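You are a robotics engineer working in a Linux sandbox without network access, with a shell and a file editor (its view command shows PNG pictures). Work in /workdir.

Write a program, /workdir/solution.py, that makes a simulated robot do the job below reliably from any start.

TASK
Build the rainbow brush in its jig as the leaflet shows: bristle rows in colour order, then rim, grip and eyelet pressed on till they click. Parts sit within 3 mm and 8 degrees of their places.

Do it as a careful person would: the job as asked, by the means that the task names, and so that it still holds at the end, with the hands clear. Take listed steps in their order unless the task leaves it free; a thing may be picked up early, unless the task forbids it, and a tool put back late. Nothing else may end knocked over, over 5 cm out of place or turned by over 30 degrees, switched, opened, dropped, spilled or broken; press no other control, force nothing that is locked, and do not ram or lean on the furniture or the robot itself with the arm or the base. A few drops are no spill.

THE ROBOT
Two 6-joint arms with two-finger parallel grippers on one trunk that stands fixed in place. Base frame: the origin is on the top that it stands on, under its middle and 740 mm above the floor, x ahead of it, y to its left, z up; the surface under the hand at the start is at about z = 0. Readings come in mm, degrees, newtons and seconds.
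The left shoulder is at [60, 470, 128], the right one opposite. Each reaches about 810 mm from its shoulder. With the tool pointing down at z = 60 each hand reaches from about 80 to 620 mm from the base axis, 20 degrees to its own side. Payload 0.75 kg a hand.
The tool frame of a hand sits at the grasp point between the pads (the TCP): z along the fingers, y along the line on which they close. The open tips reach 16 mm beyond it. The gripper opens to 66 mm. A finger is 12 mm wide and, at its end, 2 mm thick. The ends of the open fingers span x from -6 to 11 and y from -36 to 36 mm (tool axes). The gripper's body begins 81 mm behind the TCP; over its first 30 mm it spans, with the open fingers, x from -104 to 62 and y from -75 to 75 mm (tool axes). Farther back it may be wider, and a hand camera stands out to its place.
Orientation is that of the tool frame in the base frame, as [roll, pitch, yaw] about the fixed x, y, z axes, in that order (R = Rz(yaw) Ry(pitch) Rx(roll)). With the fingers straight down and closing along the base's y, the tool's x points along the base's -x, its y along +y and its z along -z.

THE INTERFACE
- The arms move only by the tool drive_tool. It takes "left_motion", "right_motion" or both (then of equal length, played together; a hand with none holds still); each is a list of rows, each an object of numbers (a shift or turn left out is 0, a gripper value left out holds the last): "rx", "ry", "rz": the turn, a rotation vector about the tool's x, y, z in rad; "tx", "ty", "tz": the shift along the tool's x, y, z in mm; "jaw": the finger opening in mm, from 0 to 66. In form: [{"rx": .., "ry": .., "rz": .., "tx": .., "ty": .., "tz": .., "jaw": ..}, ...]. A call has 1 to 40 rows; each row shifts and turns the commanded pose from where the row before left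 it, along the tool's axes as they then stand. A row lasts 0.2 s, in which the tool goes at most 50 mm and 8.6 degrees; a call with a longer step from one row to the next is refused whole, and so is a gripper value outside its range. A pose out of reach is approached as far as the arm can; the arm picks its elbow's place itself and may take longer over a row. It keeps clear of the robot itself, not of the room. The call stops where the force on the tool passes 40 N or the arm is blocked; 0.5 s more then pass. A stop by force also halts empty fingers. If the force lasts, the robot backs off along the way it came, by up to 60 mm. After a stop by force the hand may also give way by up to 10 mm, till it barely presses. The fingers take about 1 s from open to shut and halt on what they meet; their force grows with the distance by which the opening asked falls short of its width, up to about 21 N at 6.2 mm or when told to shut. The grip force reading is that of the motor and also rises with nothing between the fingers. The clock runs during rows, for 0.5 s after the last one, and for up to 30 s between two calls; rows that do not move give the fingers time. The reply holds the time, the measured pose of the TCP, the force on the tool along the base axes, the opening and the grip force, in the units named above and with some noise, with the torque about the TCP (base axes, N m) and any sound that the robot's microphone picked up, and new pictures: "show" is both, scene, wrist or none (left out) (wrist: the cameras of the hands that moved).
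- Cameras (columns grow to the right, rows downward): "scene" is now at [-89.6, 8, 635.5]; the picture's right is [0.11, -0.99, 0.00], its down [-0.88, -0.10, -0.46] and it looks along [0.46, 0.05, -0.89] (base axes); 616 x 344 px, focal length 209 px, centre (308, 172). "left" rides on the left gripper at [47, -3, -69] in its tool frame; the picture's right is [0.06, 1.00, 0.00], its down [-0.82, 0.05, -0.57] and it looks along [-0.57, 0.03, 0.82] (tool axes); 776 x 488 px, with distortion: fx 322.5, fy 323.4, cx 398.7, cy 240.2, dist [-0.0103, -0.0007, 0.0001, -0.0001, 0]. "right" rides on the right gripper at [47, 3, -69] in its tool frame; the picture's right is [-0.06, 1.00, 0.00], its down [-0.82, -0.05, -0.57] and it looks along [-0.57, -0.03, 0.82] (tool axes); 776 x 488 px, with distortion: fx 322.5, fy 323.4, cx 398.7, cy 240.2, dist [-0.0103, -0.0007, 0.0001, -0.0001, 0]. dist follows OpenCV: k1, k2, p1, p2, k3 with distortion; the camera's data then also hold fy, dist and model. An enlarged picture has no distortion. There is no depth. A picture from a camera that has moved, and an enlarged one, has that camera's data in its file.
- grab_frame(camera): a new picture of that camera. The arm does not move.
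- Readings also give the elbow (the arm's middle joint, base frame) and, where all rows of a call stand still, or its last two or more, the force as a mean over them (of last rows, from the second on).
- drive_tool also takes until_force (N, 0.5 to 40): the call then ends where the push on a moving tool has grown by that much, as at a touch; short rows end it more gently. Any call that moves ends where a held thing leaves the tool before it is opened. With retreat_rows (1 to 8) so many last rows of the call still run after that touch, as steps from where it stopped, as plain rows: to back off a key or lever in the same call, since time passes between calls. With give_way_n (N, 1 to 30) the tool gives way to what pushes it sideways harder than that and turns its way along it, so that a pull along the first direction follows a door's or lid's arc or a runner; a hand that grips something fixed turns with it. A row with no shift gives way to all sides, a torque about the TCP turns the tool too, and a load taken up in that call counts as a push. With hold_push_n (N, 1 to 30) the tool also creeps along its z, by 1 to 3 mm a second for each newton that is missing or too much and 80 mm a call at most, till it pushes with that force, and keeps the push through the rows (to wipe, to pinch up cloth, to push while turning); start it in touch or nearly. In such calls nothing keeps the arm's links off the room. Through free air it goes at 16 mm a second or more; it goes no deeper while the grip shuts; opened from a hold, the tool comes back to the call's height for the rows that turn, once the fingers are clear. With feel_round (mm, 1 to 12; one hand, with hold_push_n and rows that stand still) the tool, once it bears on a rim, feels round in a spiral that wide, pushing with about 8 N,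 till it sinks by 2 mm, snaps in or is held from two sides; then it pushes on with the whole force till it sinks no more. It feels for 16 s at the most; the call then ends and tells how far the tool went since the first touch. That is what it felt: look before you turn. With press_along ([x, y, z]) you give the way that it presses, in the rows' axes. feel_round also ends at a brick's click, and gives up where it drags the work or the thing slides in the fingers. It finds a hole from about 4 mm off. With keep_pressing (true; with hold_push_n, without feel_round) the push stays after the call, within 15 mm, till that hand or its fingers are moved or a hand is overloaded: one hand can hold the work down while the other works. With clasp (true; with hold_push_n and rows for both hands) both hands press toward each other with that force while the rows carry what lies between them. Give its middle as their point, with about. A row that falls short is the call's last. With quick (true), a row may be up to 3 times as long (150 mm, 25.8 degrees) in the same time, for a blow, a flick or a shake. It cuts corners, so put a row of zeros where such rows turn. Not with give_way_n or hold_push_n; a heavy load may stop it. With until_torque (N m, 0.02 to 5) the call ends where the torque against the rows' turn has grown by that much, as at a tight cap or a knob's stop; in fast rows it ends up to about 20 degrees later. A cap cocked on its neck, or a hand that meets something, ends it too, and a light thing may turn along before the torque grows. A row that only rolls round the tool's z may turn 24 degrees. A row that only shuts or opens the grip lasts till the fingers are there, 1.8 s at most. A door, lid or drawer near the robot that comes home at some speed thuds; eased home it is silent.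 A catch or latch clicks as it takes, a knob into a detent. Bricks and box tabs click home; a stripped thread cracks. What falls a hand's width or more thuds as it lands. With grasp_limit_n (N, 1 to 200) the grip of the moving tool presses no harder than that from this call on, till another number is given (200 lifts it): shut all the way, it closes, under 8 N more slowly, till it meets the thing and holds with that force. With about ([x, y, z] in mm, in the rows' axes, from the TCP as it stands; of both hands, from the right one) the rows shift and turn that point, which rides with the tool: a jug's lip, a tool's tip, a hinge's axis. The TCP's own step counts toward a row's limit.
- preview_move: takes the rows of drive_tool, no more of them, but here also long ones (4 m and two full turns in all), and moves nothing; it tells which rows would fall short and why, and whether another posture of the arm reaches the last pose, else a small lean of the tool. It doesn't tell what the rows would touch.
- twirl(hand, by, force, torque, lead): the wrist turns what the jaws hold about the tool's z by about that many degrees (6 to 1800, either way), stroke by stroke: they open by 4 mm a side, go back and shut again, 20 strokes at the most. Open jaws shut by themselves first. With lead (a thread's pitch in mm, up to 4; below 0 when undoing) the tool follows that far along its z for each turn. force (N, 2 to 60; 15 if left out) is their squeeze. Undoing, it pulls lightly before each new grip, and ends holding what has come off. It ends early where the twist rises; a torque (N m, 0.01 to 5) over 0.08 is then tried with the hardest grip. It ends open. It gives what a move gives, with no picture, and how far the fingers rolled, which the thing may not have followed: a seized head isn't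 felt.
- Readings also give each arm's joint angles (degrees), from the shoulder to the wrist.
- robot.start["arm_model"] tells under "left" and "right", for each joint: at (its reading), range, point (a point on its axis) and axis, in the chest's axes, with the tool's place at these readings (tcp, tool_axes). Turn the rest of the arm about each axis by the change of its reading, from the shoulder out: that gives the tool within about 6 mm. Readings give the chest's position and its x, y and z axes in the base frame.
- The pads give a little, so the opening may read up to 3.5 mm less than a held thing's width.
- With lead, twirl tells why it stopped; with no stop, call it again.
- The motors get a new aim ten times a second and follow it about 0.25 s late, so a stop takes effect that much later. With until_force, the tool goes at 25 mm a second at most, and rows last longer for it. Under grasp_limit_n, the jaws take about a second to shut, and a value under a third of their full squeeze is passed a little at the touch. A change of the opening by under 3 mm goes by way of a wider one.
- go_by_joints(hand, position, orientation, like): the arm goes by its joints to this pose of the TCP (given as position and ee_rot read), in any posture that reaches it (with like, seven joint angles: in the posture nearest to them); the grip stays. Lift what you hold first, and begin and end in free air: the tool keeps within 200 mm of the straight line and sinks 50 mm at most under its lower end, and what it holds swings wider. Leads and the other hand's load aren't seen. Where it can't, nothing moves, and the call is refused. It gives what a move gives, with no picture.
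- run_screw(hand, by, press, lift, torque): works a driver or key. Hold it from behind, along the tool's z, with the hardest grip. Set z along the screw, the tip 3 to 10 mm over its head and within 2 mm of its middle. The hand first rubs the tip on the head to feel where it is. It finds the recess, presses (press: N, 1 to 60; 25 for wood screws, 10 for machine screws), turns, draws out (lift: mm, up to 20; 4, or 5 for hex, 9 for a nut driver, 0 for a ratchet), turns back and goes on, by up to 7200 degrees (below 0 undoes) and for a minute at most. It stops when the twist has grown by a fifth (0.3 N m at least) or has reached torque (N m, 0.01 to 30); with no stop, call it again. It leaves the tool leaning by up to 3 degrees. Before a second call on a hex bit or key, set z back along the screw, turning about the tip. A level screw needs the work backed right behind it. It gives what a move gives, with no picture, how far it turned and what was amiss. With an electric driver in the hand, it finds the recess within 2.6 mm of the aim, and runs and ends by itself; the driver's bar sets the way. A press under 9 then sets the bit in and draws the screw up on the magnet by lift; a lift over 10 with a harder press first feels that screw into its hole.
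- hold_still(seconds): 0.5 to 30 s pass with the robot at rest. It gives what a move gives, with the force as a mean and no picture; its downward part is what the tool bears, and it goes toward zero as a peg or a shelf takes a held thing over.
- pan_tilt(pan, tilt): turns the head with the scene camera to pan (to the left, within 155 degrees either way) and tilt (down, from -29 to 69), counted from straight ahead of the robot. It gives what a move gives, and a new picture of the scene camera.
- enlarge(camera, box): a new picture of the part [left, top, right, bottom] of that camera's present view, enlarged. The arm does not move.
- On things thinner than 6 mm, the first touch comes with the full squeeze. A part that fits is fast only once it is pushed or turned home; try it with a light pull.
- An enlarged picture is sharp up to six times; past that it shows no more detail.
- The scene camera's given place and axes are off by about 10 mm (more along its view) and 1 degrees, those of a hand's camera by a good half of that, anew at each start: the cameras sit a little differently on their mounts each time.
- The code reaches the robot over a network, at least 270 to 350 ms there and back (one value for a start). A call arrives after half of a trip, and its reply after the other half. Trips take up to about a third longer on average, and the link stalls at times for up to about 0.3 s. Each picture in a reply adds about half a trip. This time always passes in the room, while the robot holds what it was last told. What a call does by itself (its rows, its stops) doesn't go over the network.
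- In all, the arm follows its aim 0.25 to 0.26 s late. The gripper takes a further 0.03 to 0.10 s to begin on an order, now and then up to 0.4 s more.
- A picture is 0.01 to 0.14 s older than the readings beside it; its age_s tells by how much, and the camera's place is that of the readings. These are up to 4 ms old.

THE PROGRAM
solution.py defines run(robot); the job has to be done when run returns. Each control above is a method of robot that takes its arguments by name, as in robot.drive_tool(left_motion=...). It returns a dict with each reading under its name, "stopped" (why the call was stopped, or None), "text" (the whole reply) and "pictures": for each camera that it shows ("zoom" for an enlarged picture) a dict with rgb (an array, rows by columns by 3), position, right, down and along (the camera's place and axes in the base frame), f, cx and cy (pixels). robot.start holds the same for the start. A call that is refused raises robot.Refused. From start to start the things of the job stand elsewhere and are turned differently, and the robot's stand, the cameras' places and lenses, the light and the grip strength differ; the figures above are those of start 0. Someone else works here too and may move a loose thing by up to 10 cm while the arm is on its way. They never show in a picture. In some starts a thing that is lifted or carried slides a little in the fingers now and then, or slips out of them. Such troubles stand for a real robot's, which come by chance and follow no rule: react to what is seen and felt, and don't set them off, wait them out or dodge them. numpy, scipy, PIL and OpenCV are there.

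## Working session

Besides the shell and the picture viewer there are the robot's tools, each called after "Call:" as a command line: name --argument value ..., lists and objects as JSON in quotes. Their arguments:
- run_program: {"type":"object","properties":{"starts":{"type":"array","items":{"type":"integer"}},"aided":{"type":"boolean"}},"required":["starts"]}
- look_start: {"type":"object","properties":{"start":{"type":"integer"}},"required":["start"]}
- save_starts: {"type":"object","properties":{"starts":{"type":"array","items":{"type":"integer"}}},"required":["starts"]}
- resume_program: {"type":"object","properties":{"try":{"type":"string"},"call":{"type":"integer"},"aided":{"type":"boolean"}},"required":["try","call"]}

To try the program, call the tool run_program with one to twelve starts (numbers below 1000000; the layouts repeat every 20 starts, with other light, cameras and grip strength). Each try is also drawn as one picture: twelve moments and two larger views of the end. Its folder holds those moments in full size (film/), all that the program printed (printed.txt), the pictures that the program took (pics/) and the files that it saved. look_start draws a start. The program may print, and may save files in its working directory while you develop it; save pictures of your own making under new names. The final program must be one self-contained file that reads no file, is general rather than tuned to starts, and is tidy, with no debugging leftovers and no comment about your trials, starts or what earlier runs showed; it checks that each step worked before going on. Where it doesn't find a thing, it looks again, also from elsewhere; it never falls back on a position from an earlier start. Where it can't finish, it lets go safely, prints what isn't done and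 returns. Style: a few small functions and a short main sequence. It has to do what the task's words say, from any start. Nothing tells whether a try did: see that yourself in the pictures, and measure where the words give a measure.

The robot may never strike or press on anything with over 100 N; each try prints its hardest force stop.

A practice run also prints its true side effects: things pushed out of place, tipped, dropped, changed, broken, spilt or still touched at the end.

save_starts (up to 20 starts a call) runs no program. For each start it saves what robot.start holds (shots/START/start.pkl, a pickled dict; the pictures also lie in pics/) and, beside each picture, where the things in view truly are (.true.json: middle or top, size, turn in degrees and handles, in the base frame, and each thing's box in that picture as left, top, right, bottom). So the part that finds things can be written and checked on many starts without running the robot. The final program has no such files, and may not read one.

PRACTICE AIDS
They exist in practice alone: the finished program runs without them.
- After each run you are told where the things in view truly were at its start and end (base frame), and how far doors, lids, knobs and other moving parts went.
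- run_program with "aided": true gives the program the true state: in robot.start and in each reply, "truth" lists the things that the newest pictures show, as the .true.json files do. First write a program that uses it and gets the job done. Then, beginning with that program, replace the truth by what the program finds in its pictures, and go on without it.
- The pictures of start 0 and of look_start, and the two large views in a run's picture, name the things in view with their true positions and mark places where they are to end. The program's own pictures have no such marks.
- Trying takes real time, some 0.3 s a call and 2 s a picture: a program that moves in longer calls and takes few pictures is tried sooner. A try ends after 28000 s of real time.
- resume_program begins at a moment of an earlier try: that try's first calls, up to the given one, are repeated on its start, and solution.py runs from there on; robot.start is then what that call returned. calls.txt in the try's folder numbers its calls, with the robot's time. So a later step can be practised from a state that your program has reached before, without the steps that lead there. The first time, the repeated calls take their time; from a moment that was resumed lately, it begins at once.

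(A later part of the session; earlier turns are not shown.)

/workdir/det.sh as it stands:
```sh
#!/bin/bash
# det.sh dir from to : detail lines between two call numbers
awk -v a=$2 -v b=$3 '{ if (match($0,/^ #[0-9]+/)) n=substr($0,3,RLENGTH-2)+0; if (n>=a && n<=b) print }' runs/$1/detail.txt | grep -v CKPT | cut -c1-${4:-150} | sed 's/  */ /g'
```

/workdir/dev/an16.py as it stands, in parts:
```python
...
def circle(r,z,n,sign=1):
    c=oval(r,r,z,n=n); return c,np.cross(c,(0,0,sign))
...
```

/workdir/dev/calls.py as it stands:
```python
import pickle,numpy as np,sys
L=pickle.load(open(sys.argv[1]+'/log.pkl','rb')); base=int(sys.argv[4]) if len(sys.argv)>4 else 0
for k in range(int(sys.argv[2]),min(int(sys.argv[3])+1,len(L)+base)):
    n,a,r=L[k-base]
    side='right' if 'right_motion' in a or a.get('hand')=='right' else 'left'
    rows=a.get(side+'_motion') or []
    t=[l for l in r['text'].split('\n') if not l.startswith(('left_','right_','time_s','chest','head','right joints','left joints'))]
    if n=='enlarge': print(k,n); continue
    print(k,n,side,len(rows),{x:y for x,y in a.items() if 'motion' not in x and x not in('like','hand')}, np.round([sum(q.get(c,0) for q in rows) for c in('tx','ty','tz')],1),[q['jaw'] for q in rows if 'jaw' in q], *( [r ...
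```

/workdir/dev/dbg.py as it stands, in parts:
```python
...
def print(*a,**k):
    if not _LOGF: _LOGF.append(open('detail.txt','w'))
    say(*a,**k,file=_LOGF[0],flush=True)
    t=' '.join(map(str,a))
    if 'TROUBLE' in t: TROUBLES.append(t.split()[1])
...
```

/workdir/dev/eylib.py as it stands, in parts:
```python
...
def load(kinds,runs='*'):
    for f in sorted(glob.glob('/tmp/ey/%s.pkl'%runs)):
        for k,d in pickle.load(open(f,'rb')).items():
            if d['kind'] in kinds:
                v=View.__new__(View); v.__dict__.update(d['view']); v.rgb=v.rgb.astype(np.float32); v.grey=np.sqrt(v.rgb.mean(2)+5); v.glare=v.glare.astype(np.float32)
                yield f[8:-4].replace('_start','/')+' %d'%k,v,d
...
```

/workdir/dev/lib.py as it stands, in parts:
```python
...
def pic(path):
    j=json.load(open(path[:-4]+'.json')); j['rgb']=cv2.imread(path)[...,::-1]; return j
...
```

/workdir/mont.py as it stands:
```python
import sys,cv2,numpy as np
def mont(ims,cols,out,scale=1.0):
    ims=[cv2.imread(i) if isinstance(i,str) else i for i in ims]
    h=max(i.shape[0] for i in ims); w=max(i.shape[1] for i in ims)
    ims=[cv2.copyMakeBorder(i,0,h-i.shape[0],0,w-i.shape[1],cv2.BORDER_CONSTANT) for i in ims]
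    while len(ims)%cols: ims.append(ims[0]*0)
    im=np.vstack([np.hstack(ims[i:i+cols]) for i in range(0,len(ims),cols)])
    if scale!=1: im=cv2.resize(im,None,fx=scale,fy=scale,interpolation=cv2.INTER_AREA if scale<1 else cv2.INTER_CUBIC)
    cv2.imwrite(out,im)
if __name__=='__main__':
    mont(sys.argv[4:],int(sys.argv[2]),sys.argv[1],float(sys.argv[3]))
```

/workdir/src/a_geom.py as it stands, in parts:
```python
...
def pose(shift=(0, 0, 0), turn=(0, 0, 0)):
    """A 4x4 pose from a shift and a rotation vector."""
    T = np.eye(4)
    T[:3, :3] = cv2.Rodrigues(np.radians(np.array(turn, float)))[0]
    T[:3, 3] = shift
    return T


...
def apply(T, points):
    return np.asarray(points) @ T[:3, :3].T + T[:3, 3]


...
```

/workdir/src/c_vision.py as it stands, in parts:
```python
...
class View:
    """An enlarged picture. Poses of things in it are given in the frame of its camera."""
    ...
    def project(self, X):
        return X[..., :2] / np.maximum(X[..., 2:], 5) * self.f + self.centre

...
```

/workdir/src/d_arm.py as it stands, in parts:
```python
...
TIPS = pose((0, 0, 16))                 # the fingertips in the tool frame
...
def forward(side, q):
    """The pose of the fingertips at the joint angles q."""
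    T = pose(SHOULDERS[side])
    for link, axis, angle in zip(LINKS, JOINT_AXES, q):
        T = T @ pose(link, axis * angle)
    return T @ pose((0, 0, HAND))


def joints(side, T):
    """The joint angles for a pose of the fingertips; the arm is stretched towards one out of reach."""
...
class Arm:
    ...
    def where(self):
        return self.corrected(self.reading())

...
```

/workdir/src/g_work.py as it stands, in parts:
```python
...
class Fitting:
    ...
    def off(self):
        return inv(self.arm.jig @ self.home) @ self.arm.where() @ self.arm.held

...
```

```bash
cd /workdir; ./det.sh 046_start174 470 860 220 | grep -v -E "(hover|dip|push|level|press) "
```

```text
 #471 brush 0.96 [324.6 -41.8 50.7 -1.7 4. -91.1]
 #471 jig 0.86 [321.4 13.7 -0.1 -0.3 -0.4 -90.2]
 #473 brush 0.82 [321.8 -41.5 32.5 -1.5 2.3 -90.1]
 #473 jig 0.89 [320.8 13.6 -0.2 0.1 -1. -90.5]
 #477 None ['heard: snap']
== handle grip 480
 #486 handle 0.92 [219.3 -35.4 0.6 0. 0.1 83.1]
 find 486 ['0 0.92'] [219.3 -35.4 0.6 0. 0. 83.1] tilt 0 [([218.0, -34.0, 6.0], -96.0, 0)]
 #491 handle 0.93 [218.3 -35.1 1.5 0.1 0. -97. ]
 resink [0.07 0.7 4.4 ]
 shut 496 width 15.0 0.0 [ 3.3 0.2 3.5 -0.1 0.2 0.3]
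Trying the handle grip again: the fingers have missed the handle grip
 TROUBLE 496 [([211.0, -15.0, 5.0], -97.0, 1)]
survey 511 {'handl': ([216.0, -24.0], 3), 'hangi': ([418.0, -78.0], 4)}
 #517 handle 0.93 [213.3 -15.4 0.8 0. 0.1 83. ]
 find 517 ['0 0.93'] [213.3 -15.4 0.8 0. 0. 83. ] tilt 0 [([212.0, -14.0, 6.0], -96.0, 0)]
 #521 handle 0.94 [212.3 -14.3 0.5 -0. -0.1 -97. ]
 #523 handle 0.95 [212.3 -14.1 0.5 -0. 0. -97. ]
 shut 527 width 15.0 14.0 [-0.2 0.6 0.5 -0.2 -0.2 -0.1]
 DROPPED handle grip 532 in jig [ -12. -115. 8.] 0
Trying the handle grip again: dropped
 TROUBLE 532 [([206.0, 27.0, 6.0], -24.0, 0)]
survey 550 {'handl': ([211.0, 18.0], 3), 'hangi': ([418.0, -78.0], 4)}
 #556 handle 0.80 [219. 30.1 4.9 0.2 -0.2 156.8]
 find 556 ['0 0.78'] [219. 30.1 4.9 0. 0. 156.8] tilt 0 [([206.0, 27.0, 6.0], -24.0, 0)]
 #561 handle 0.96 [220. 29.1 1.3 0. -0. 156.8]
 #563 handle 0.97 [220.3 29. 1.1 -0. -0. 156.9]
 shut 567 width 15.0 14.0 [-0.2 -0.4 0. 0.2 -0.1 -0.1]
 #571 handle 0.90 [334.1 69.1 48.7 -7.8 -4.6 89.9]
 #571 jig 0.95 [332.4 15.4 -0.7 1.2 -0.7 -89.3]
 #573 handle 0.86 [331.6 66.1 28.6 -10. -6.1 90. ]
 #573 jig 0.95 [332.7 15.6 -0.6 1.2 -0.6 -89.2]
 shallow [-2.12 -2.86 0.15]
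 #578 None ['heard: snap']
== hanging eyelet 581
 #590 hanging 0.88 [415.6 -72.6 -0.2 0. -0. -0. ]
 find 590 ['0 0.88'] [415.6 -72.6 -0.2 0. 0. 0. ] tilt 0 [([414.0, -70.0, 7.0], -41.0, 0)]
 #594 hanging 0.89 [413.8 -70.6 0.1 0.1 0. -90. ]
 #596 hanging 0.86 [413.7 -70.7 0.1 0. 0. -90. ]
 shut 600 width 18.0 16.8 [-1.3 -0. -0.7 0. 0.1 -0.1]
 DROPPED hanging eyelet 605 in jig [ 83. 112. 5.] 58
Trying the hanging eyelet again: dropped
 TROUBLE 605 [([432.0, -70.0, 7.0], -83.0, 58)]
survey 622 {'hangi': ([434.0, -79.0], 4)}
 #628 hanging 0.42 [433.8 -75.2 -0.8 0. -0. 0. ]
 #628 hanging 32 0.52 [433.6 -74.2 -1.9 -0.7 0.6 101.2]
 #628 hanging 57 0.84 [ 434. -76. -3. -0.1 -0. -112.5]
 #628 hanging 90 0.45 [ 432.2 -78.1 -0.7 -0.8 -0.5 -122.3]
 #628 hanging 180 0.41 [435.5 -73.4 -0.5 -0. 0.1 0. ]
 #628 hanging 0.54 [433. -78.9 10.8 8. -23.8 0. ]
 #628 hanging 32 0.85 [ 435.5 -71. -3.9 22.2 19.9 -113.9]
 #628 hanging 57 0.86 [ 431.7 -75.1 -2.2 -9. 13.3 -120.2]
 #628 hanging 90 0.85 [ 431.5 -80.1 -0.6 -35.8 -16.9 -110.1]
 #628 hanging 180 0.51 [437.5 -72.7 -0.7 12. -23.9 0. ]
 find 628 ['0 0.42', '32 0.40', '57 0.72', '90 0.33', '180 0.29', '0 0.42', '32 0.61', '57 0.62', '90 0.61', '180 0.27'] [ 434. -76. -3. -0. -0. -112.5] tilt 0 [([432.0, -70.0, 7.0], -83.0, 58)]
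 #638 hanging 0.36 [447.5 -70.3 0.3 0. -0. 0. ]
 #638 hanging 32 0.44 [447.9 -68.4 -0.8 -0.1 0.2 57.3]
 #638 hanging 57 0.81 [ 445.6 -70.2 1.2 0.7 0.5 -110. ]
 #638 hanging 90 0.49 [ 444.2 -68.4 -1.8 0.1 0.1 -100.1]
 #638 hanging 180 0.44 [449.3 -68.4 0.4 0. -0. 0. ]
 #638 hanging 0.43 [443.9 -58.9 7.3 3.5 -14.4 0. ]
 #638 hanging 32 0.68 [ 442.6 -59.9 6.5 25.2 17.6 -107.2]
 #638 hanging 57 0.82 [ 445. -69.4 2. 1.1 0.6 -109.8]
 #638 hanging 90 0.82 [ 443.4 -74.1 4.5 -30.3 -21.5 -106.6]
 #638 hanging 180 0.41 [446.1 -70.7 6.4 -29.3 2.8 -0. ]
 find 638 ['0 0.36', '32 0.32', '57 0.69', '90 0.37', '180 0.32', '0 0.31', '32 0.44', '57 0.58', '90 0.58', '180 0.17'] [ 445.6 -70.2 1.2 -0. -0. -110. ] tilt 0 [([432.0, -70.0, 7.0], -83.0, 58)]
 #644 hanging 0.37 [ 52.7 -14.7 1.3 -0. -0. -0. ]
 #644 hanging 32 0.38 [ 54.7 -25.1 -0.6 -0. 0.1 49.7]
 #644 hanging 57 0.42 [ 49.3 -19.1 -0.5 -0.2 0.1 140.8]
 #644 hanging 90 0.43 [ 47.3 -19.3 -0.5 -0.7 -0. -176.4]
 #644 hanging 180 0.36 [ 51. -26.6 0.8 -0. -0.3 0. ]
 #644 hanging 0.41 [55.7 -5.2 19.9 -0.7 -9.2 0. ]
 #644 hanging 32 0.44 [ 55.5 -23.2 16.9 17.6 -35.6 -141.2]
 #644 hanging 57 0.56 [ 53.5 -13.5 19.2 38.4 0.6 -175.1]
 #644 hanging 90 0.56 [ 48.2 -9. 29.8 -11.2 0. -178.1]
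 #644 hanging 180 0.41 [ 54.1 -16.1 29.1 -23.2 -6.2 0. ]
 find 644 ['0 0.37', '32 0.26', '57 0.30', '90 0.31', '180 0.24', '0 0.29', '32 0.20', '57 0.32', '90 0.32', '180 0.17'] [ 52.7 -14.7 1.3 0. 0. 0. ] tilt 0 [([432.0, -70.0, 7.0], -83.0, 58)]
 #652 stopped in row 6 (left hand): the force on the tool passed its limit at 46 N (the readings are from after the stop) (hand on the robot's body); the commanded pose is now the measured one ['stops so far: 1, the har
Trying the hanging eyelet again: the left arm was stopped in row 6 (left hand): the force on the tool passed its limit at 46 N (the readings are from after the stop) (hand on the robot's body); the commanded pose is now 
 TROUBLE 652 [([432.0, -70.0, 7.0], -83.0, 58)]
survey 668 {'hangi': ([434.0, -79.0], 5)}
 #674 hanging 0.40 [433.3 -75. -0.3 0. -0. 0. ]
 #674 hanging 32 0.48 [433.8 -73.3 -3. -0.6 0.5 102.1]
 #674 hanging 57 0.87 [ 433.6 -75.8 -2.6 -0. -0. -111.3]
 find 674 ['0 0.40', '32 0.36', '57 0.75'] [ 433.6 -75.8 -2.6 -0. -0. -111.3] tilt 0 [([432.0, -70.0, 7.0], -83.0, 58)]
 #684 hanging 0.38 [447.7 -70.6 -0.4 0. -0. -0. ]
 #684 hanging 32 0.45 [442. -60.4 -1.6 -0. -0. 150.3]
 #684 hanging 57 0.81 [ 445.3 -69.8 1.1 0.5 0.3 -110.2]
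 #684 hanging 90 0.49 [ 445.5 -68.1 -0.7 -0.2 -0.2 -100. ]
 #684 hanging 180 0.44 [447.7 -70.1 -0.6 -0.1 0.4 -0. ]
 #684 hanging 0.43 [443.2 -62.6 3.6 -9.5 -5. -0. ]
 #684 hanging 32 0.80 [ 445.9 -64.1 1.3 21.7 22.4 -112.8]
 #684 hanging 57 0.81 [448.8 -69.9 2.7 16.3 -21.6 -92.7]
 #684 hanging 90 0.82 [ 443.2 -73.7 4.4 -30.5 -21.7 -106.7]
 #684 hanging 180 0.43 [448.2 -72. 2.1 -15.4 1.8 0. ]
 find 684 ['0 0.38', '32 0.33', '57 0.69', '90 0.37', '180 0.32', '0 0.31', '32 0.56', '57 0.57', '90 0.58', '180 0.19'] [ 445.3 -69.8 1.1 -0. -0. -110.2] tilt 0 [([432.0, -70.0, 7.0], -83.0, 58)]
 #690 hanging 0.32 [ 45.7 -22.7 -0.2 -0. -0. -0. ]
 #690 hanging 32 0.35 [ 55.8 -17.4 -1.4 0.1 -0. 108.3]
 #690 hanging 57 0.39 [ 45.8 -21.4 -0.4 0.1 -0.1 61.5]
 #690 hanging 90 0.44 [ 48.2 -17. -1.4 -0.1 0.6 17.2]
 #690 hanging 180 0.32 [ 45.9 -26.2 -1.5 -0.2 0.5 -0. ]
 #690 hanging 0.39 [ 55.6 -7.4 40.7 -26.1 -8.6 0. ]
 #690 hanging 32 0.44 [ 47.9 -22.9 10.7 34.9 -8.4 152.7]
 #690 hanging 57 0.53 [ 51.3 -32.8 9.5 4.6 26.1 -23.2]
 #690 hanging 90 0.56 [ 47.5 -20. 17.3 -11.1 -40. -173.7]
 #690 hanging 180 0.40 [ 54.5 -5.6 41.9 -25.7 -13.3 -0. ]
 find 690 ['0 0.32', '32 0.23', '57 0.27', '90 0.32', '180 0.20', '0 0.27', '32 0.20', '57 0.29', '90 0.32', '180 0.16'] [ 48.2 -17. -1.4 0. 0. 17.2] tilt 0 [([432.0, -70.0, 7.0], -83.0, 58)]
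 #698 stopped in row 6 (left hand): the force on the tool passed its limit at 47 N (the readings are from after the stop) (hand on the robot's body); the commanded pose is now the measured one ['stops so far: 2, the har
Trying the hanging eyelet again: the left arm was stopped in row 6 (left hand): the force on the tool passed its limit at 47 N (the readings are from after the stop) (hand on the robot's body); the commanded pose is now 
 TROUBLE 698 [([432.0, -70.0, 7.0], -83.0, 58)]
survey 714 {'hangi': ([435.0, -79.0], 4)}
 #720 hanging 0.39 [433.6 -75. -0.2 0. -0. -0. ]
 #720 hanging 32 0.47 [433.5 -73.9 -1.5 -0.6 0.5 101.2]
 #720 hanging 57 0.84 [ 433.8 -75.7 -2.6 0. -0. -111.7]
 #720 hanging 90 0.46 [ 432.5 -80.1 -0.3 -0.3 -0.2 -103.6]
 #720 hanging 180 0.40 [435. -75.8 -0.7 -0. -0.1 -0. ]
 #720 hanging 0.49 [428.6 -81.1 22.5 10.3 -23.4 -0. ]
 #720 hanging 32 0.83 [ 435.2 -70.7 -3.3 21.9 20.5 -113.5]
 #720 hanging 57 0.83 [ 431.7 -74.6 -2.4 -9.1 13.2 -119.6]
 #720 hanging 90 0.82 [ 431.2 -79.9 0.1 -35.8 -16.5 -109.5]
 #720 hanging 180 0.50 [433.5 -76.7 9.1 8.6 -22.7 -0. ]
 find 720 ['0 0.39', '32 0.35', '57 0.72', '90 0.34', '180 0.28', '0 0.37', '32 0.59', '57 0.59', '90 0.58', '180 0.26'] [ 433.8 -75.7 -2.6 -0. -0. -111.7] tilt 0 [([432.0, -70.0, 7.0], -83.0, 58)]
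 #730 hanging 0.38 [445.4 -66.6 -1.4 0. -0. -0. ]
 #730 hanging 32 0.41 [446.6 -69.3 -1. -0.3 0.3 92.5]
 #730 hanging 57 0.81 [ 445.3 -70.6 0.9 0.2 0.2 -110.1]
 #730 hanging 90 0.51 [446.2 -68.7 -1. 0.3 0.2 -96.9]
 #730 hanging 180 0.37 [449.4 -68.6 0.4 -0.1 0.2 -0. ]
 #730 hanging 0.45 [443.5 -65.8 2.3 -14.6 -1.2 -0. ]
 #730 hanging 32 0.81 [ 446.4 -65.1 1.2 24.1 17.5 -108.3]
 #730 hanging 57 0.82 [448.9 -70.8 2.5 15.9 -21.8 -92.8]
 #730 hanging 90 0.55 [445. -68.5 2.6 -8.9 -10.2 -90.8]
 #730 hanging 180 0.43 [441.5 -59.6 6.5 10.5 -18.9 -0. ]
 find 730 ['0 0.38', '32 0.29', '57 0.69', '90 0.39', '180 0.25', '0 0.33', '32 0.57', '57 0.58', '90 0.31', '180 0.19'] [ 445.3 -70.6 0.9 -0. -0. -110.1] tilt 0 [([432.0, -70.0, 7.0], -83.0, 58)]
 #736 hanging 0.13 [429.3 196.9 -0.7 0. 0. 0. ]
 #736 hanging 32 0.16 [428.5 196.8 -0.1 0.2 -0.2 80. ]
 #736 hanging 57 0.17 [432.9 197.3 -0.4 0.3 -0. 169.2]
 #736 hanging 90 0.20 [429. 194.5 -0.5 0.1 0.1 -89. ]
 #736 hanging 180 0.11 [429.4 188.2 -0.4 -0. -0.2 -0. ]
 #736 hanging 0.20 [472.4 211.5 -2.1 -1. 24.5 0. ]
 #736 hanging 32 0.19 [468.8 170.5 7.9 22.9 -19.6 106.6]
 #736 hanging 57 0.22 [ 417.2 200.6 23.3 12.3 10.2 -104.2]
 #736 hanging 90 0.36 [425.8 192.4 7.3 -10.3 -12.5 -88.4]
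 #736 hanging 180 0.14 [466.3 167.7 12.1 1.3 12.5 -0. ]
 find 736 ['0 0.13', '32 0.04', '57 0.05', '90 0.08', '180 -0.01', '0 0.08', '32 -0.05', '57 -0.02', '90 0.12', '180 -0.10'] [429.3 196.9 -0.7 0. 0. 0. ] tilt 0 [([432.0, -70.0, 7.0], -83.0, 58)]
 #740 hanging 0.14 [429.9 192.1 -1. -0. 0. -0. ]
 #740 hanging 32 0.17 [ 429.7 193.3 -0.2 -0. 0. -129.9]
 #740 hanging 57 0.19 [434.4 195.6 0.1 -0. -0.5 4.9]
 #740 hanging 90 0.22 [433.1 196. -0.8 0. -0.2 1.6]
 #740 hanging 180 0.12 [431.8 195.6 -0.1 -0. 0.1 -0. ]
 #740 hanging 0.17 [461.2 195.6 17.5 22.9 10.7 -0. ]
 #740 hanging 32 0.20 [468.6 198.3 10. 19.6 22.9 -81.5]
 #740 hanging 57 0.29 [395.4 174.8 14.1 -20.6 -0.1 83.3]
 #740 hanging 90 0.39 [424.1 183.3 36.1 -0.2 -22.2 0.6]
 #740 hanging 180 0.16 [465.5 183.5 19. 11.8 3.8 -0. ]
 find 740 ['0 0.14', '32 0.05', '57 0.07', '90 0.10', '180 0.00', '0 0.05', '32 -0.04', '57 0.05', '90 0.15', '180 -0.08'] [424.1 183.3 36.1 -0.2 -22.2 0.6] tilt 22 [([432.0, -70.0, 7.0], -83.0, 58)]
 #750 hanging 0.19 [ 272. -318. -0. 0. -0. -0.]
 #750 hanging 32 0.21 [ 269.9 -319.2 0.9 -0. -0. -121.3]
 #750 hanging 57 0.37 [ 297.1 -312.3 0.1 -0. 2.3 0. ]
 #750 hanging 90 0.32 [ 272.1 -319. -0.2 0.5 0.5 -86.4]
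 #750 hanging 180 0.20 [ 275.5 -323.2 -0.8 0. -0.2 -0. ]
 #750 hanging 0.22 [ 284.7 -315.7 12.9 24.8 1.7 -0. ]
 #750 hanging 32 0.37 [ 274.3 -317.2 31.3 0.2 28.8 -0.4]
 #750 hanging 57 0.37 [ 278.4 -313.3 33.3 24.5 3.7 14.2]
 #750 hanging 90 0.39 [ 265.5 -315.4 21.2 -28.7 -0.4 177.4]
 #750 hanging 180 0.27 [ 265.3 -318.1 37.9 -14.3 -4.3 0. ]
 find 750 ['0 0.19', '32 0.09', '57 0.25', '90 0.20', '180 0.08', '0 0.10', '32 0.13', '57 0.13', '90 0.15', '180 0.03'] [ 297.1 -312.3 0.1 0. 0. 0. ] tilt 0 [([432.0, -70.0, 7.0], -83.0, 58)]
 #754 hanging 0.21 [ 291.9 -317.8 -0.2 -0. 0. -0. ]
 #754 hanging 32 0.19 [ 293.6 -316.6 0.2 0.5 -0.3 115.8]
 #754 hanging 57 0.39 [ 290.6 -287.3 -0.3 -1. 1. 90.2]
 #754 hanging 90 0.43 [ 297.9 -312.9 -0.6 0. 1.9 0.5]
 #754 hanging 180 0.19 [ 292.2 -319.5 -0.1 -0.1 0.5 -0. ]
 #754 hanging 0.23 [ 288.4 -326.9 36.1 0.3 -27.4 0. ]
 #754 hanging 32 0.39 [ 293.1 -308.8 27.3 -19.8 23.2 90.2]
 #754 hanging 57 0.37 [ 294.3 -321.8 16.4 -1.3 29.2 2.5]
 #754 hanging 90 0.45 [ 299.2 -316.3 20. -0. 4.8 -0.6]
 #754 hanging 180 0.27 [ 288.1 -318.6 29.1 -7.4 5. -0. ]
 find 754 ['0 0.21', '32 0.07', '57 0.27', '90 0.31', '180 0.07', '0 0.11', '32 0.15', '57 0.13', '90 0.21', '180 0.03'] [ 297.9 -312.9 -0.6 0. 0. 0.5] tilt 0 [([432.0, -70.0, 7.0], -83.0, 58)]
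 #763 hanging 0.43 [447.9 208. 0.2 -0. 0. 0. ]
 #772 hanging 0.64 [433.9 -79.5 -1.9 0. -0. 0. ]
 #781 hanging 0.55 [ 426.1 -151.4 0.2 0. 0. -0. ]
 #781 hanging 0.73 [ 276.8 -293.8 -2.2 0. 0. -0. ]
 #781 hanging 0.67 [444.3 -52.5 1. 0. -0. -0. ]
 #781 hanging 0.31 [422.1 209.4 0.2 -0. -0. 0. ]
 #781 hanging 0.47 [170.2 231.1 0.2 0. 0. 0. ]
 #790 hanging 0.21 [ 271.8 -293.8 -1.7 0. 0. -0. ]
 #790 hanging 32 0.20 [ 263.6 -317.9 -1.7 0. -0.1 23.5]
 #790 hanging 57 0.22 [ 278.5 -294.1 -1.2 -0. 0.2 1.5]
 #790 hanging 90 0.29 [ 272.2 -311.4 -1.6 -0. 0.1 91.9]
 #790 hanging 180 0.21 [ 280.7 -304.8 -2.3 -0. 0.4 0. ]
 #790 hanging 0.25 [ 271.6 -319.7 26. -7. 9.7 -0. ]
 #790 hanging 32 0.42 [ 270.4 -319.7 30.9 0.6 23.6 -0.3]
 #790 hanging 57 0.41 [ 273.5 -320.1 34.2 0.3 -1.3 -0.3]
 #790 hanging 90 0.42 [ 258.4 -322.5 37.3 8.9 6.6 -89.6]
 #790 hanging 180 0.37 [ 269.1 -309.3 19.2 -0.5 2.2 -0. ]
 find 790 ['0 0.21', '32 0.08', '57 0.10', '90 0.17', '180 0.09', '0 0.13', '32 0.18', '57 0.17', '90 0.18', '180 0.13'] [ 271.8 -293.8 -1.7 0. 0. 0. ] tilt 0 [([432.0, -70.0, 7.0], -83.0, 58)]
 #794 hanging 0.13 [ 271.5 -291.6 -2.1 -0. 0. -0. ]
 #794 hanging 32 0.17 [ 281.5 -302.7 -2.2 -0.5 0.4 99.6]
 #794 hanging 57 0.30 [ 272.2 -286.4 -1.9 -1.6 1.6 92.2]
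 #794 hanging 90 0.28 [ 274.9 -292.2 -2. 0. 0.2 -8.1]
 #794 hanging 180 0.21 [ 281.7 -302.8 -1.6 0.1 -0.1 -0. ]
 #794 hanging 0.21 [ 290.5 -318.3 4.9 2.5 3.4 -0. ]
 #794 hanging 32 0.38 [ 290.2 -296.5 6.4 -24.7 21.7 85.3]
 #794 hanging 57 0.40 [ 288. -288.8 1.6 6.2 13.6 96.5]
 #794 hanging 90 0.37 [ 276.1 -321.1 17.8 9.2 11. -85.2]
 #794 hanging 180 0.38 [ 282.6 -311.4 18.7 -2.6 3.4 0. ]
 find 794 ['0 0.13', '32 0.05', '57 0.18', '90 0.16', '180 0.09', '0 0.09', '32 0.14', '57 0.16', '90 0.13', '180 0.14'] [ 272.2 -286.4 -1.9 0. 0. 92.2] tilt 0 [([432.0, -70.0, 7.0], -83.0, 58)]
 #800 hanging 0.41 [430.7 -80. 1.7 -0. -0. 0. ]
 #800 hanging 32 0.46 [ 431.3 -77.8 0.6 -0.1 -0.1 -102.2]
 #800 hanging 57 0.84 [ 433.8 -75.7 -2.3 0.3 0.2 -111.2]
 #800 hanging 90 0.44 [432.3 -73.4 1.6 -0.3 0.2 101.1]
 #800 hanging 180 0.37 [435.4 -73.5 0.7 -0. -0.3 0. ]
 #800 hanging 0.47 [432.5 -73. 1.7 24.7 -4.4 -0. ]
 #800 hanging 32 0.87 [ 436.2 -71.1 -3.8 24.7 15. -108.4]
 #800 hanging 57 0.87 [ 432. -74.7 -2.6 -9.2 13. -119.9]
 #800 hanging 90 0.58 [ 426.8 -83.9 12.4 -33.6 -23.4 -102.6]
 #800 hanging 180 0.46 [436.4 -73. 1.1 13. -17.9 -0. ]
 find 800 ['0 0.41', '32 0.34', '57 0.72', '90 0.32', '180 0.25', '0 0.35', '32 0.63', '57 0.63', '90 0.34', '180 0.22'] [ 433.8 -75.7 -2.3 -0. -0. -111.2] tilt 0 [([432.0, -70.0, 7.0], -83.0, 58)]
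 #811 hanging 0.42 [446.1 -64.6 0.5 -0. 0. 0. ]
 #811 hanging 32 0.45 [444.8 -61.5 1.3 -0.1 0.1 65.8]
 #811 hanging 57 0.48 [446.5 -65.3 0.7 -0.1 -0.1 -50.7]
 #811 hanging 90 0.53 [ 444.3 -66.4 1.1 0. 0. -101.5]
 #811 hanging 180 0.44 [448.4 -67.5 1.6 0. -0.2 0. ]
 #811 hanging 0.44 [435.4 -56.7 11.7 -12.2 21.9 0. ]
 #811 hanging 32 0.80 [ 445.7 -64.1 2.1 21.6 19.5 -113.1]
 #811 hanging 57 0.81 [ 444.3 -68.7 3. 0.4 -1.6 -111. ]
 #811 hanging 90 0.50 [437. -53.3 16. -45.3 -1.2 172.6]
 #811 hanging 180 0.46 [445.6 -62.3 4.7 11.8 -0.7 0. ]
 find 811 ['0 0.42', '32 0.33', '57 0.36', '90 0.41', '180 0.32', '0 0.32', '32 0.56', '57 0.57', '90 0.26', '180 0.22'] [ 444.3 -68.7 3. 0.4 -1.6 -111. ] tilt 1 [([432.0, -70.0, 7.0], -83.0, 58)]
 #821 hanging 0.66 [430.1 -84.6 0.2 0. 0. 0. ]
 #821 hanging 0.32 [ 169.4 -198.6 -0.2 0. 0. 0. ]
 #821 hanging 0.36 [ 407.4 -346.8 -0.2 -0. -0. -0. ]
 #821 hanging 0.31 [ 284.7 -306.1 0.3 0. -0. -0. ]
 #821 hanging 0.28 [ 260.8 -186. -0.3 0. 0. -0. ]
 #821 hanging 0.29 [ 158.3 -187.6 -0.4 -0. -0. -0. ]
 #830 hanging 0.65 [444.4 -64.5 -0.4 0. -0. -0. ]
 #830 hanging 0.52 [ 429.7 -158.6 0.9 0. 0. -0. ]
 #839 hanging 0.12 [ 416.6 -179. 1.1 -0. 0. 0. ]
 #839 hanging 32 0.15 [ 417.2 -178.9 1. 0. 0. -170. ]
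 #839 hanging 57 0.26 [ 422. -179.5 1.2 -0. 2.1 1.5]
 #839 hanging 90 0.22 [ 416.3 -175.2 1.4 0.4 -0.4 89.6]
 #839 hanging 180 0.09 [ 421.4 -174.2 1.4 -0. -0. 0. ]
 #839 hanging 0.58 [ 425.1 -100.4 23.3 2.7 -29.1 0. ]
 #839 hanging 32 0.59 [ 424.4 -101.9 18.4 3.6 -29.4 -128.8]
 #839 hanging 57 0.66 [ 426.7 -94.9 12.9 -4.8 -28.9 -146.6]
 #839 hanging 90 0.49 [ 421.3 -104.9 28.7 -2.4 -3.8 -43.1]
 #839 hanging 180 0.40 [448.2 -70.1 -13.3 -24.7 -11.9 0. ]
 find 839 ['0 0.12', '32 0.03', '57 0.14', '90 0.10', '180 -0.03', '0 0.46', '32 0.35', '57 0.42', '90 0.25', '180 0.16'] [ 425.1 -100.4 23.3 2.7 -29.1 0. ] tilt 29 [([432.0, -70.0, 7.0], -83.0, 58)]
 #843 hanging 0.61 [423.7 -87.6 17.7 26. -21.8 -87.7]
 #845 hanging 0.55 [426.1 -85.6 16.6 31.8 -33.5 -87. ]
Trying the hanging eyelet again: the hanging eyelet is not where it was
 TROUBLE 845 [([432.0, -70.0, 7.0], -83.0, 58)]
survey 860 {'hangi': ([434.0, -79.0], 3)}
```

```bash
cd /workdir; python3 dev/calls.py runs/046_start174 0 1600 | grep -i -E "stopped|force on" | cut -c1-420 | head; cat dev/dbg.py; cat dev/x_common.py
```

```text
652 drive_tool left 20 {} [-13.2 -27.4 -38. ] [66.0] [59.2, 56.6, 101.8] [89.1, 18.9, 0.0, 89.1, 2.2, 79.4, 4.6] [2.1, 4.8, 1.7] stops so far: 1, the hardest at 46 N | stopped in row 6 (left hand): the force on the tool passed its limit at 46 N (the readings are from after the stop) (hand on the robot's body); the commanded pose is now the measured one
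698 drive_tool left 20 {} [-12.7 -27.2 -37.8] [66.0] [58.4, 57.9, 101.0] [89.0, 18.6, 0.0, 89.7, 2.6, 79.0, 6.7] [1.3, 7.5, 2.2] stops so far: 2, the hardest at 47 N | stopped in row 6 (left hand): the force on the tool passed its limit at 47 N (the readings are from after the stop) (hand on the robot's body); the commanded pose is now the measured one
1164 drive_tool left 20 {} [-20.  -31.1 -39.2] [66.0] [37.5, 78.1, 113.3] [90.2, 14.6, 0.0, 93.5, 6.1, 79.6, 23.2] [1.8, 3.9, 2.7] stops so far: 3, the hardest at 55 N | stopped in row 9 (left hand): the force on the tool passed its limit at 55 N (the readings are from after the stop) (hand on the robot's body); the commanded pose is now the measured one
1204 drive_tool left 20 {} [-13.3 -28.9 -38.3] [66.0] [58.7, 57.2, 101.5] [89.1, 18.4, 0.0, 89.9, 2.3, 78.4, 5.4] [2.1, -1.5, 3.8] stops so far: 4, the hardest at 55 N | stopped in row 6 (left hand): the force on the tool passed its limit at 46 N (the readings are from after the stop) (hand on the robot's body); the commanded pose is now the measured one

import pickle, base64, sys, time
LOG=[]; TROUBLES=[]
say=print; _LOGF=[]
def print(*a,**k):
    if not _LOGF: _LOGF.append(open('detail.txt','w'))
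    say(*a,**k,file=_LOGF[0],flush=True)
    t=' '.join(map(str,a))
    if 'TROUBLE' in t: TROUBLES.append(t.split()[1])
def strip(r):
    r=dict(r)
    if 'pictures' in r: r['pictures']={k:{a:b for a,b in v.items() if a!='rgb'} for k,v in r['pictures'].items()}
    return r
def heard(r): return [l for l in r['text'].split('\n') if not l.startswith(('left_','right_','time_s','chest','head','right joints','left joints'))]
class Rec:
    def __init__(s, robot): s.r=robot; s.start=robot.start; s.Refused=robot.Refused; LOG.append(('start',{},strip(robot.start)))
    def __getattr__(s,n):
        f=getattr(s.r,n)
        def g(**k):
            r=f(**k); LOG.append((n,k,strip(r)))
            if n in('drive_tool','go_by_joints','hold_still') and (r['stopped'] or 'sound' in r or 'heard' in r['text']): print('  #%d'%ncall(),r['stopped'],heard(r))
            return r
        return g
BASE=[0]
def ncall(): return BASE[0]+len(LOG)-1
def ckpt(tag,**objs):
    class P(pickle.Pickler):
        def persistent_id(s,o):
            if isinstance(o,Rec): return 'robot'
            if isinstance(o,np.ndarray) and o.size>200000: return 'big'
            if type(o).__name__ in('Part','Eyelet') and o in PARTS: return o.name
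            if isinstance(o,type) and o.__name__ in('Arm','Bench','Job'): return 'class '+o.__name__
    P(open('ck_%s.pkl'%tag,'wb'),protocol=4).dump((ncall(),objs)); print('CKPT',tag,ncall())
def restore(robot):
    import io
    class U(pickle.Unpickler):
        def persistent_load(s,p): return robot if p=='robot' else None if p=='big' else globals()[p[6:]] if p.startswith('class ') else [q for q in PARTS if q.name==p][0]
    BASE[0],d=U(io.BytesIO(base64.b64decode(STATE))).load()
    return d
def tv(T): return np.r_[T[:3,3],turn_of(T)].round(1)
def show(a,tag=''):
    print(tag,'#%d'%ncall(),'t',a.reply['time_s'],'tips',a.where()[:3,3].round(1),'F',a.value('force'),'o',a.value('opening'),a.value('gripper_force'),a.reply['stopped'] or '',heard(a.reply))
def save(view,name,*items):
    im=np.clip(view.rgb[...,::-1],0,255).astype(np.uint8).copy()
    for T,P in items:
        if isinstance(P,list): P=view.silhouette(T,P)[0]
        if isinstance(P,Part): P=P.outline(view,T)[0]
        if not len(P): continue
        uv=view.project(apply(T,P))
        for (u,v),s in zip(uv,view.sees(uv)):
            if s: cv2.circle(im,(int(u*16),int(v*16)),10,(0,255,255),-1,cv2.LINE_AA,4)
    cv2.imwrite('o%03d_%s.jpg'%(ncall(),name),im)
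def truth(name):
    for n,k,r in LOG[::-1]:
        for t in r.get('truth') or []:
            if t['name']==name: return t
def tr(*names): return [(t['centre'],t['yaw'],t['tilt']) if t else None for t in map(truth,names)]
def tpose(t): return flat(t['centre'][0],t['centre'][1],t['yaw'])
final_run=globals().get('run')
def odd(e):
    if not isinstance(e,Trouble):
        import traceback; print(traceback.format_exc()); say('ODD',ncall(),repr(e)[:150],traceback.extract_tb(e.__traceback__)[-1][1:3])
def run(robot):
    np.set_printoptions(suppress=True,linewidth=200,precision=2)
    try: main(Rec(robot))
    except Exception as e:
        import traceback; print(traceback.format_exc().replace(': the',':the')); say('CRASH',repr(e)[:150],traceback.extract_tb(e.__traceback__)[-1][1:3])
    finally: say('troubles',' '.join(TROUBLES)); pickle.dump(LOG,open('log.pkl','wb'))
def dump(v,p,point,arm):
    t=truth(p.name)
    pickle.dump(dict(rgb=np.clip(v.rgb,0,255).astype(np.uint8),f=v.f,centre=v.centre,camera=v.camera,hidden=v.hidden,part=p.name,point=point,jig=arm.jig,truth=t,body=truth('brush body')),open('f%04d.pkl'%ncall(),'wb')) if t and (t['tilt']>3 or DUMPALL[0]) else 0
DUMPALL=[False]
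P={p.name.split()[0 if 'row' in p.name else 1]:p for p in PARTS}
_fj=fit_jig; _FP={c:c.fit for c in(Part,Eyelet)}
def small(v): return v.f>500 and v.camera[2,3]>450
def fit_part(p,v,*a,**k):
    T,sh=_FP[type(p)](p,v,*a,**k)
    if not small(v):
        save(v,'p%s'%(p.topple or ''),(T,p)); print(' #%d'%ncall(),p.name.split()[0],p.topple or '','%.2f'%sh,tv(v.camera@T))
        if KEEP(p): pickle.dump(dict(rgb=np.clip(v.rgb,0,255).astype(np.uint8),f=v.f,centre=v.centre,camera=v.camera,hidden=v.hidden,part=p.name,topple=p.topple,args=a,T=T,share=sh,truth=truth(p.name),body=truth('brush body')),open('k%03d_%d.pkl'%(ncall(),p.topple),'wb'))
    return T,sh
Part.fit=Eyelet.fit=fit_part
KEEP=lambda p: False
def fit_jig(v,*a,**k):
    T,sh=_fj(v,*a,**k); save(v,'j',(T,JIG_EDGES[0])); print(' #%d'%ncall(),'jig %.2f'%sh,tv(v.camera@T)); return T,sh
```

```bash
cd /workdir; ls runs/046_start174 | head -30; ls runs/046_start174/film; ls shots | head -50; python3 - <<'E'
import json,glob,numpy as np
for s in range(20):
    f=sorted(glob.glob(f'shots/{s}/pics/*scene*.true.json'))
    if not f: print(s,'none'); continue
    d=json.load(open(f[0]))
    L=d if isinstance(d,list) else d.get('things') or d
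    out=[]
    for t in L:
        c=t.get('centre') or t.get('top')
        if c and np.hypot(c[0],c[1])<200: out.append((t['name'][:8],c[:2]))
    print(s,out)
E
```

```text
calls.txt
ck_blue.pkl
ck_eyelet.pkl
ck_green.pkl
ck_grip.pkl
ck_orange.pkl
ck_purple.pkl
ck_red.pkl
ck_rim.pkl
ck_teal.pkl
ck_yellow.pkl
detail.txt
f0628.pkl
f0638.pkl
f0644.pkl
f0674.pkl
f0684.pkl
f0690.pkl
f0720.pkl
f0730.pkl
f0736.pkl
f0740.pkl
f0750.pkl
f0754.pkl
f0790.pkl
f0794.pkl
f0800.pkl
f0811.pkl
f0839.pkl
f0868.pkl
00_0s.png
01_725s.png
02_1726s.png
03_2329s.png
04_2687s.png
05_3116s.png
06_3537s.png
07_3652s.png
08_3836s.png
09_4059s.png
10_4396s.png
11_4584s.png
0
1
10
11
12
13
14
15
16
17
18
19
2
3
4
5
6
7
8
9
0 []
1 [('red bris', [142.0, -16.0])]
2 [('teal bri', [103.0, 19.0])]
3 [('red bris', [40.0, 189.0]), ('yellow b', [164.0, 29.0]), ('green br', [69.0, -103.0]), ('hanging ', [85.0, -57.0])]
4 [('yellow b', [151.0, -57.0])]
5 [('handle g', [194.0, -38.0])]
6 []
7 [('yellow b', [52.0, 84.0]), ('purple b', [96.0, 24.0]), ('hanging ', [133.0, -51.0])]
8 [('red bris', [113.0, 80.0]), ('green br', [138.0, -140.0])]
9 [('red bris', [154.0, -22.0])]
10 [('teal bri', [167.0, 30.0])]
11 [('orange b', [26.0, -150.0]), ('brush bo', [170.0, -86.0])]
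12 [('orange b', [50.0, -90.0]), ('green br', [142.0, -116.0]), ('hanging ', [134.0, -12.0])]
13 [('orange b', [99.0, -156.0]), ('teal bri', [51.0, 91.0]), ('blue bri', [2.0, -79.0]), ('handle g', [91.0, -4.0]), ('brush bo', [170.0, -86.0])]
14 []
15 []
16 [('teal bri', [155.0, 92.0]), ('purple b', [180.0, -21.0]), ('handle g', [161.0, -81.0])]
17 [('handle g', [82.0, -131.0]), ('hanging ', [-31.0, -184.0]), ('brush bo', [170.0, -86.0])]
18 []
19 [('handle g', [126.0, 100.0])]
```

```bash
cd /workdir; python3 mont.py v/a.jpg 2 1.0 runs/046_start174/film/00_0s.png runs/046_start174/film/05_3116s.png; ls runs/046_start174/pics | sed -n 1,10p; ls runs/046_start174/pics | grep -E "^06(4|5)"; python3 dev/calls.py runs/046_start174 640 653 | cut -c1-200
```

```text
000_left.json
000_left.png
000_right.json
000_right.png
000_scene.json
000_scene.png
003_scene.json
003_scene.png
004_zoom.json
004_zoom.png
640 go_by_joints left 0 {'position': [389.8676838696617, -13.226681312018346, 94.48996854155489], 'orientation': [-178.78868532791438, 19.567222332297074, 125.0049142124884]} [0 0 0] [] [387.8, -7.9, 
641 preview_move left 1 {} [ 225.2 -245.6  -93.3] [] every row is in reach
642 preview_move left 19 {} [ 161.9 -307.8  -36.1] [] every row is in reach
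643 drive_tool left 21 {} [ 161.9 -307.8  -36.1] [66.0] [62.7, 46.7, 99.2] [89.2, 17.9, 0.0, 90.8, 1.1, 74.1, -0.8] [3.8, 0.5, 0.9] 
644 enlarge
645 preview_move left 1 {} [-40.2 -34.6   1. ] [] left hand would fall short: row 1 (row 1: the arm would meet the robot's body; short by 51.0 mm and 76.0 degrees; no clear posture reaches the last po
646 preview_move left 1 {} [-65.1 -25.6  -0.7] [] left hand would fall short: row 1 (row 1: the arm would meet the robot's body; short by 67.0 mm and 115.0 degrees; no clear posture reaches the last p
647 preview_move left 1 {} [-77.8  -5.9  -1.9] [] left hand would fall short: row 1 (row 1: the arm would meet the robot's body; short by 75.0 mm and 150.0 degrees; no clear posture reaches the last p
648 preview_move left 1 {} [-34.9 -62.2  22.2] [] left hand would fall short: row 1 (row 1: the arm would meet the robot's body; short by 72.0 mm and 81.0 degrees; no clear posture reaches the last po
649 preview_move left 1 {} [-80.2 -50.8  17.1] [] left hand would fall short: row 1 (row 1: the arm would meet the robot's body; short by 94.0 mm and 118.0 degrees; no clear posture reaches the last p
650 preview_move left 1 {} [-43.8 -10.8 -38.2] [] left hand would fall short: row 1 (row 1: the arm would meet the robot's body; short by 56.0 mm and 76.0 degrees; another posture of the arm reaches t
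651 preview_move left 18 {} [-13.2 -27.4 -38. ] [] every row is in reach
652 drive_tool left 20 {} [-13.2 -27.4 -38. ] [66.0] [59.2, 56.6, 101.8] [89.1, 18.9, 0.0, 89.1, 2.2, 79.4, 4.6] [2.1, 4.8, 1.7] stops so far: 1, the hardest at 46 N | stopped in row 6 (left hand): th
653 drive_tool left 3 {} [0. 0. 0.] [] [59.9, 55.0, 101.2] [89.0, 18.9, 0.0, 89.2, 2.1, 78.8, 3.7] [0.8, -1.8, 2.8] stops so far: 1, the hardest at 46 N
```

View /workdir/v/a.jpg

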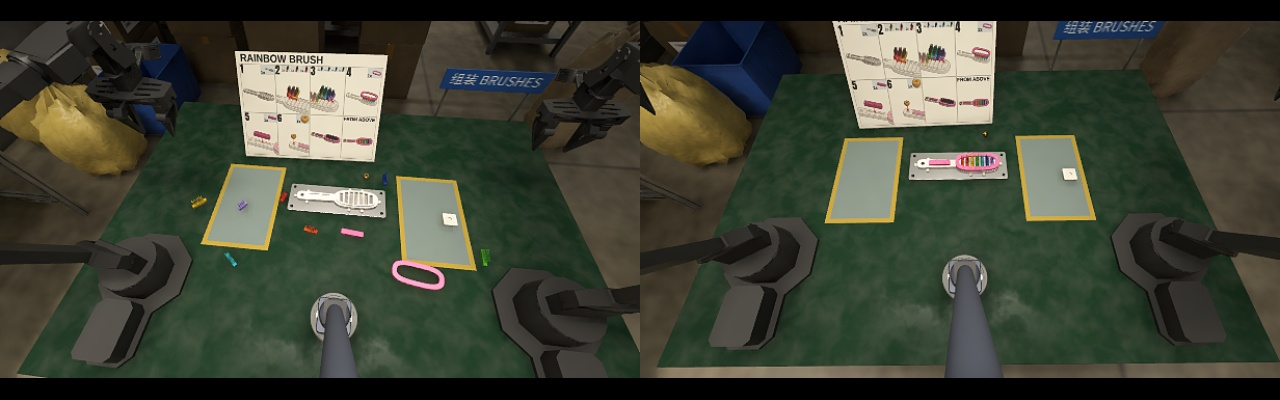

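```bash
cd /workdir; cat dev/lib.py | head -40; cat > dev/mast.py <<'E'
import sys,pickle,re,glob
exec(open('dev/lib.py').read()) if 0 else None
src=''.join(open(f).read() for f in sorted(glob.glob('src/[a-g]_*.py')))
exec(src)
def gap(T):
    # distance from the mast's axis to the box of the hand's body
    pts=np.c_[np.zeros((30,2)),np.linspace(30,400,30)]
    L=apply(inv(T),pts)
    lo,hi=np.array([-104,-75,-160]),np.array([62,75,-97])
    d=norm(np.maximum(0,np.maximum(lo-L,L-hi)),axis=1)
    ins=np.min(np.minimum(L-lo,hi-L)[:,:2],1)
    d=np.where(d==0,-ins,d); k=d.argmin()
    return d[k],L[k]
for run in sys.argv[1:]:
    L=pickle.load(open(run+'/log.pkl','rb')); off={'left':np.zeros(6),'right':np.zeros(6)}
    for m in re.finditer(r'cal (\w+) \d+ res \S+ \[(.*?)\]',open(run+'/detail.txt').read()): off[m[1]]=np.array(m[2].split(),float)
    res=[]
    for k,(n,a,r) in enumerate(L):
        if n!='drive_tool': continue
        side='right' if 'right_motion' in a else 'left'
        R=pose(r[side+'_position'],Rotation.from_euler('xyz',r[side+'_ee_rot'],degrees=True).as_rotvec(degrees=True))@TIPS
        T=forward(side,joints(side,R)+off[side]); g,l=gap(T)
        res.append((g,k,side,l.round().tolist(),T[:3,3].round().tolist(),bool(r['stopped'] and 'limit' in r['stopped'])))
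    res.sort()
    print(run[5:],['%.0f #%d %s %s %s'%(g,k,s[0],l,'STOP' if st else '') for g,k,s,l,p,st in res[:1]+[x for x in res[1:] if x[-1]] if g<40])
E
python3 dev/mast.py runs/046_start174 runs/04[2-5]_*
```

```text
import glob,pickle,json,os,sys
exec(''.join(open(f).read() for f in sorted(glob.glob('/workdir/src/[a-g]_*.py'))))
exec(open('/workdir/dev/dbg.py').read())
del print
np.set_printoptions(suppress=True,linewidth=200,precision=2)
def pic(path):
    j=json.load(open(path[:-4]+'.json')); j['rgb']=cv2.imread(path)[...,::-1]; return j
def zooms(d):
    """call number -> picture file"""
    L=pickle.load(open(d+'/log.pkl','rb')); calls=[i for i,(n,k,r) in enumerate(L) if n=='enlarge']
    return dict(zip(calls,sorted(glob.glob(d+'/pics/*zoom.png'),key=lambda f:int(os.path.basename(f).split('_')[0])))),L
PN={p.name:p for p in PARTS}
def kept(f):
    d=pickle.load(open(f,'rb')); v=View.__new__(View); v.__dict__.update(d); v.rgb=v.rgb.astype(np.float32); v.grey=np.sqrt(v.rgb.mean(2)+5); v.part=PN[v.part]; v.glare=0*v.grey; return v
def bench_of(f):
    global STATE
    STATE=base64.b64encode(open(f,'rb').read()); return restore(None)['b']
_Z={}
def view_at(run,call,b):
    """the hand camera's view of a call, with its arm"""
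    if run not in _Z: _Z[run]=zooms(run)
    Z,L=_Z[run]; arm=[a for a in b.arms if a.side==L[call][1]['camera']][0]
    arm.reply=[r for n,k,r in L[:call] if arm.side+'_opening' in r][-1]
    p=dict(L[call][2]['pictures']['zoom'],rgb=cv2.imread(Z[call])[...,::-1])
    class R: enlarge=staticmethod(lambda **k: {'pictures':{'zoom':p}})
    arm.robot=R; LOG[:]=L[:call+1]; BASE[0]=0
    return arm.look(),arm
046_start174 ['-39 #1114 r [-62.0, -36.0, -150.0] ', '-6 #652 l [-33.0, -69.0, -102.0] STOP', '-5 #1204 l [-33.0, -70.0, -101.0] STOP', '-4 #1164 l [-35.0, -71.0, -103.0] STOP', '-4 #698 l [-31.0, -71.0, -102.0] STOP']
042_start118 []
042_start119 []
042_start120 []
042_start121 []
042_start122 []
042_start123 ['34 #97 r [54.0, 109.0, -96.0] ']
042_start124 []
042_start125 []
042_start126 []
042_start127 ['25 #225 r [-91.0, -100.0, -97.0] ']
043_start118 []
043_start119 []
043_start120 []
043_start121 []
043_start122 ['28 #302 r [47.0, 103.0, -150.0] ']
043_start123 ['25 #1188 r [79.0, 94.0, -159.0] ']
043_start124 []
043_start127 []
044_start138 []
044_start139 []
044_start140 []
044_start141 []
044_start142 ['28 #227 r [90.0, -14.0, -162.0] ']
044_start144 []
044_start145 []
044_start149 []
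044_start150 []
044_start151 ['-12 #32 r [50.0, -18.0, -149.0] ']
044_start152 ['19 #115 r [-123.0, 60.0, -101.0] ']
044_start153 ['-39 #32 r [23.0, -17.0, -157.0] ']
045_start138 []
045_start140 []
045_start143 ['10 #427 r [-70.0, 85.0, -105.0] ']
045_start145 []
045_start146 []
045_start147 ['-15 #159 r [42.0, 60.0, -154.0] ']
045_start148 ['20 #37 r [53.0, 95.0, -108.0] ']
045_start151 ['-13 #32 r [49.0, -18.0, -150.0] ']
045_start154 []
045_start155 []
045_start156 []
045_start157 ['-22 #85 r [40.0, -11.0, -155.0] ']
```

```bash
cd /workdir; cat > /tmp/m.py <<'E'
exec(open('dev/lib.py').read())
p=pic('runs/046_start174/pics/003_scene.png'); v=View(p); print(v.camera.round(2))
im=cv2.resize(p['rgb'][...,::-1].copy(),None,fx=2,fy=2)
for X,c in (([(0,0,z) for z in range(0,600,50)],(0,0,255)),([(x,0,0) for x in range(-100,101,20)],(255,255,0))):
  for u,w in v.project(apply(inv(v.camera),X)): cv2.circle(im,(int(2*u),int(2*w)),2,c,-1)
cv2.imwrite('v/a.jpg',im)
E
python3 /tmp/m.py; python3 dev/calls.py runs/044_start153 30 33 | cut -c1-250;  python3 dev/calls.py runs/045_start157 84 86 | cut -c1-250; grep cal runs/044_start153/detail.txt
```

```text
[[ -0.    -0.9    0.44 -91.4 ]
 [ -1.     0.    -0.     0.  ]
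 [  0.    -0.44  -0.9  633.6 ]
 [  0.     0.     0.     1.  ]]
30 preview_move right 1 {} [-120.4  154.9   13.9] [] every row is in reach
31 preview_move right 17 {} [-46.3 165.  -12.5] [] every row is in reach
32 drive_tool right 19 {} [-46.3 165.  -12.5] [66.0] [97.9, 3.7, 104.4] [97.1, 30.7, 0.0, 74.4, -28.9, 85.0, 114.4] [-0.9, 1.2, 1.9] 
33 enlarge
84 preview_move right 17 {} [-59.  172.2  11.7] [] every row is in reach
85 drive_tool right 19 {} [-59.  172.2  11.7] [66.0] [99.9, -9.5, 100.0] [95.6, 28.4, 0.0, 78.0, -25.4, 83.3, 109.2] [0.8, 1.1, 1.3] 
86 enlarge
cal right 5 res 4.3 [ 0.02 -1.06  0.33  5.04 -1.3  -2.5 ]
cal left 6 res 4.3 [-0.03 -0.88  0.75 -1.22  0.37 -1.43]
```

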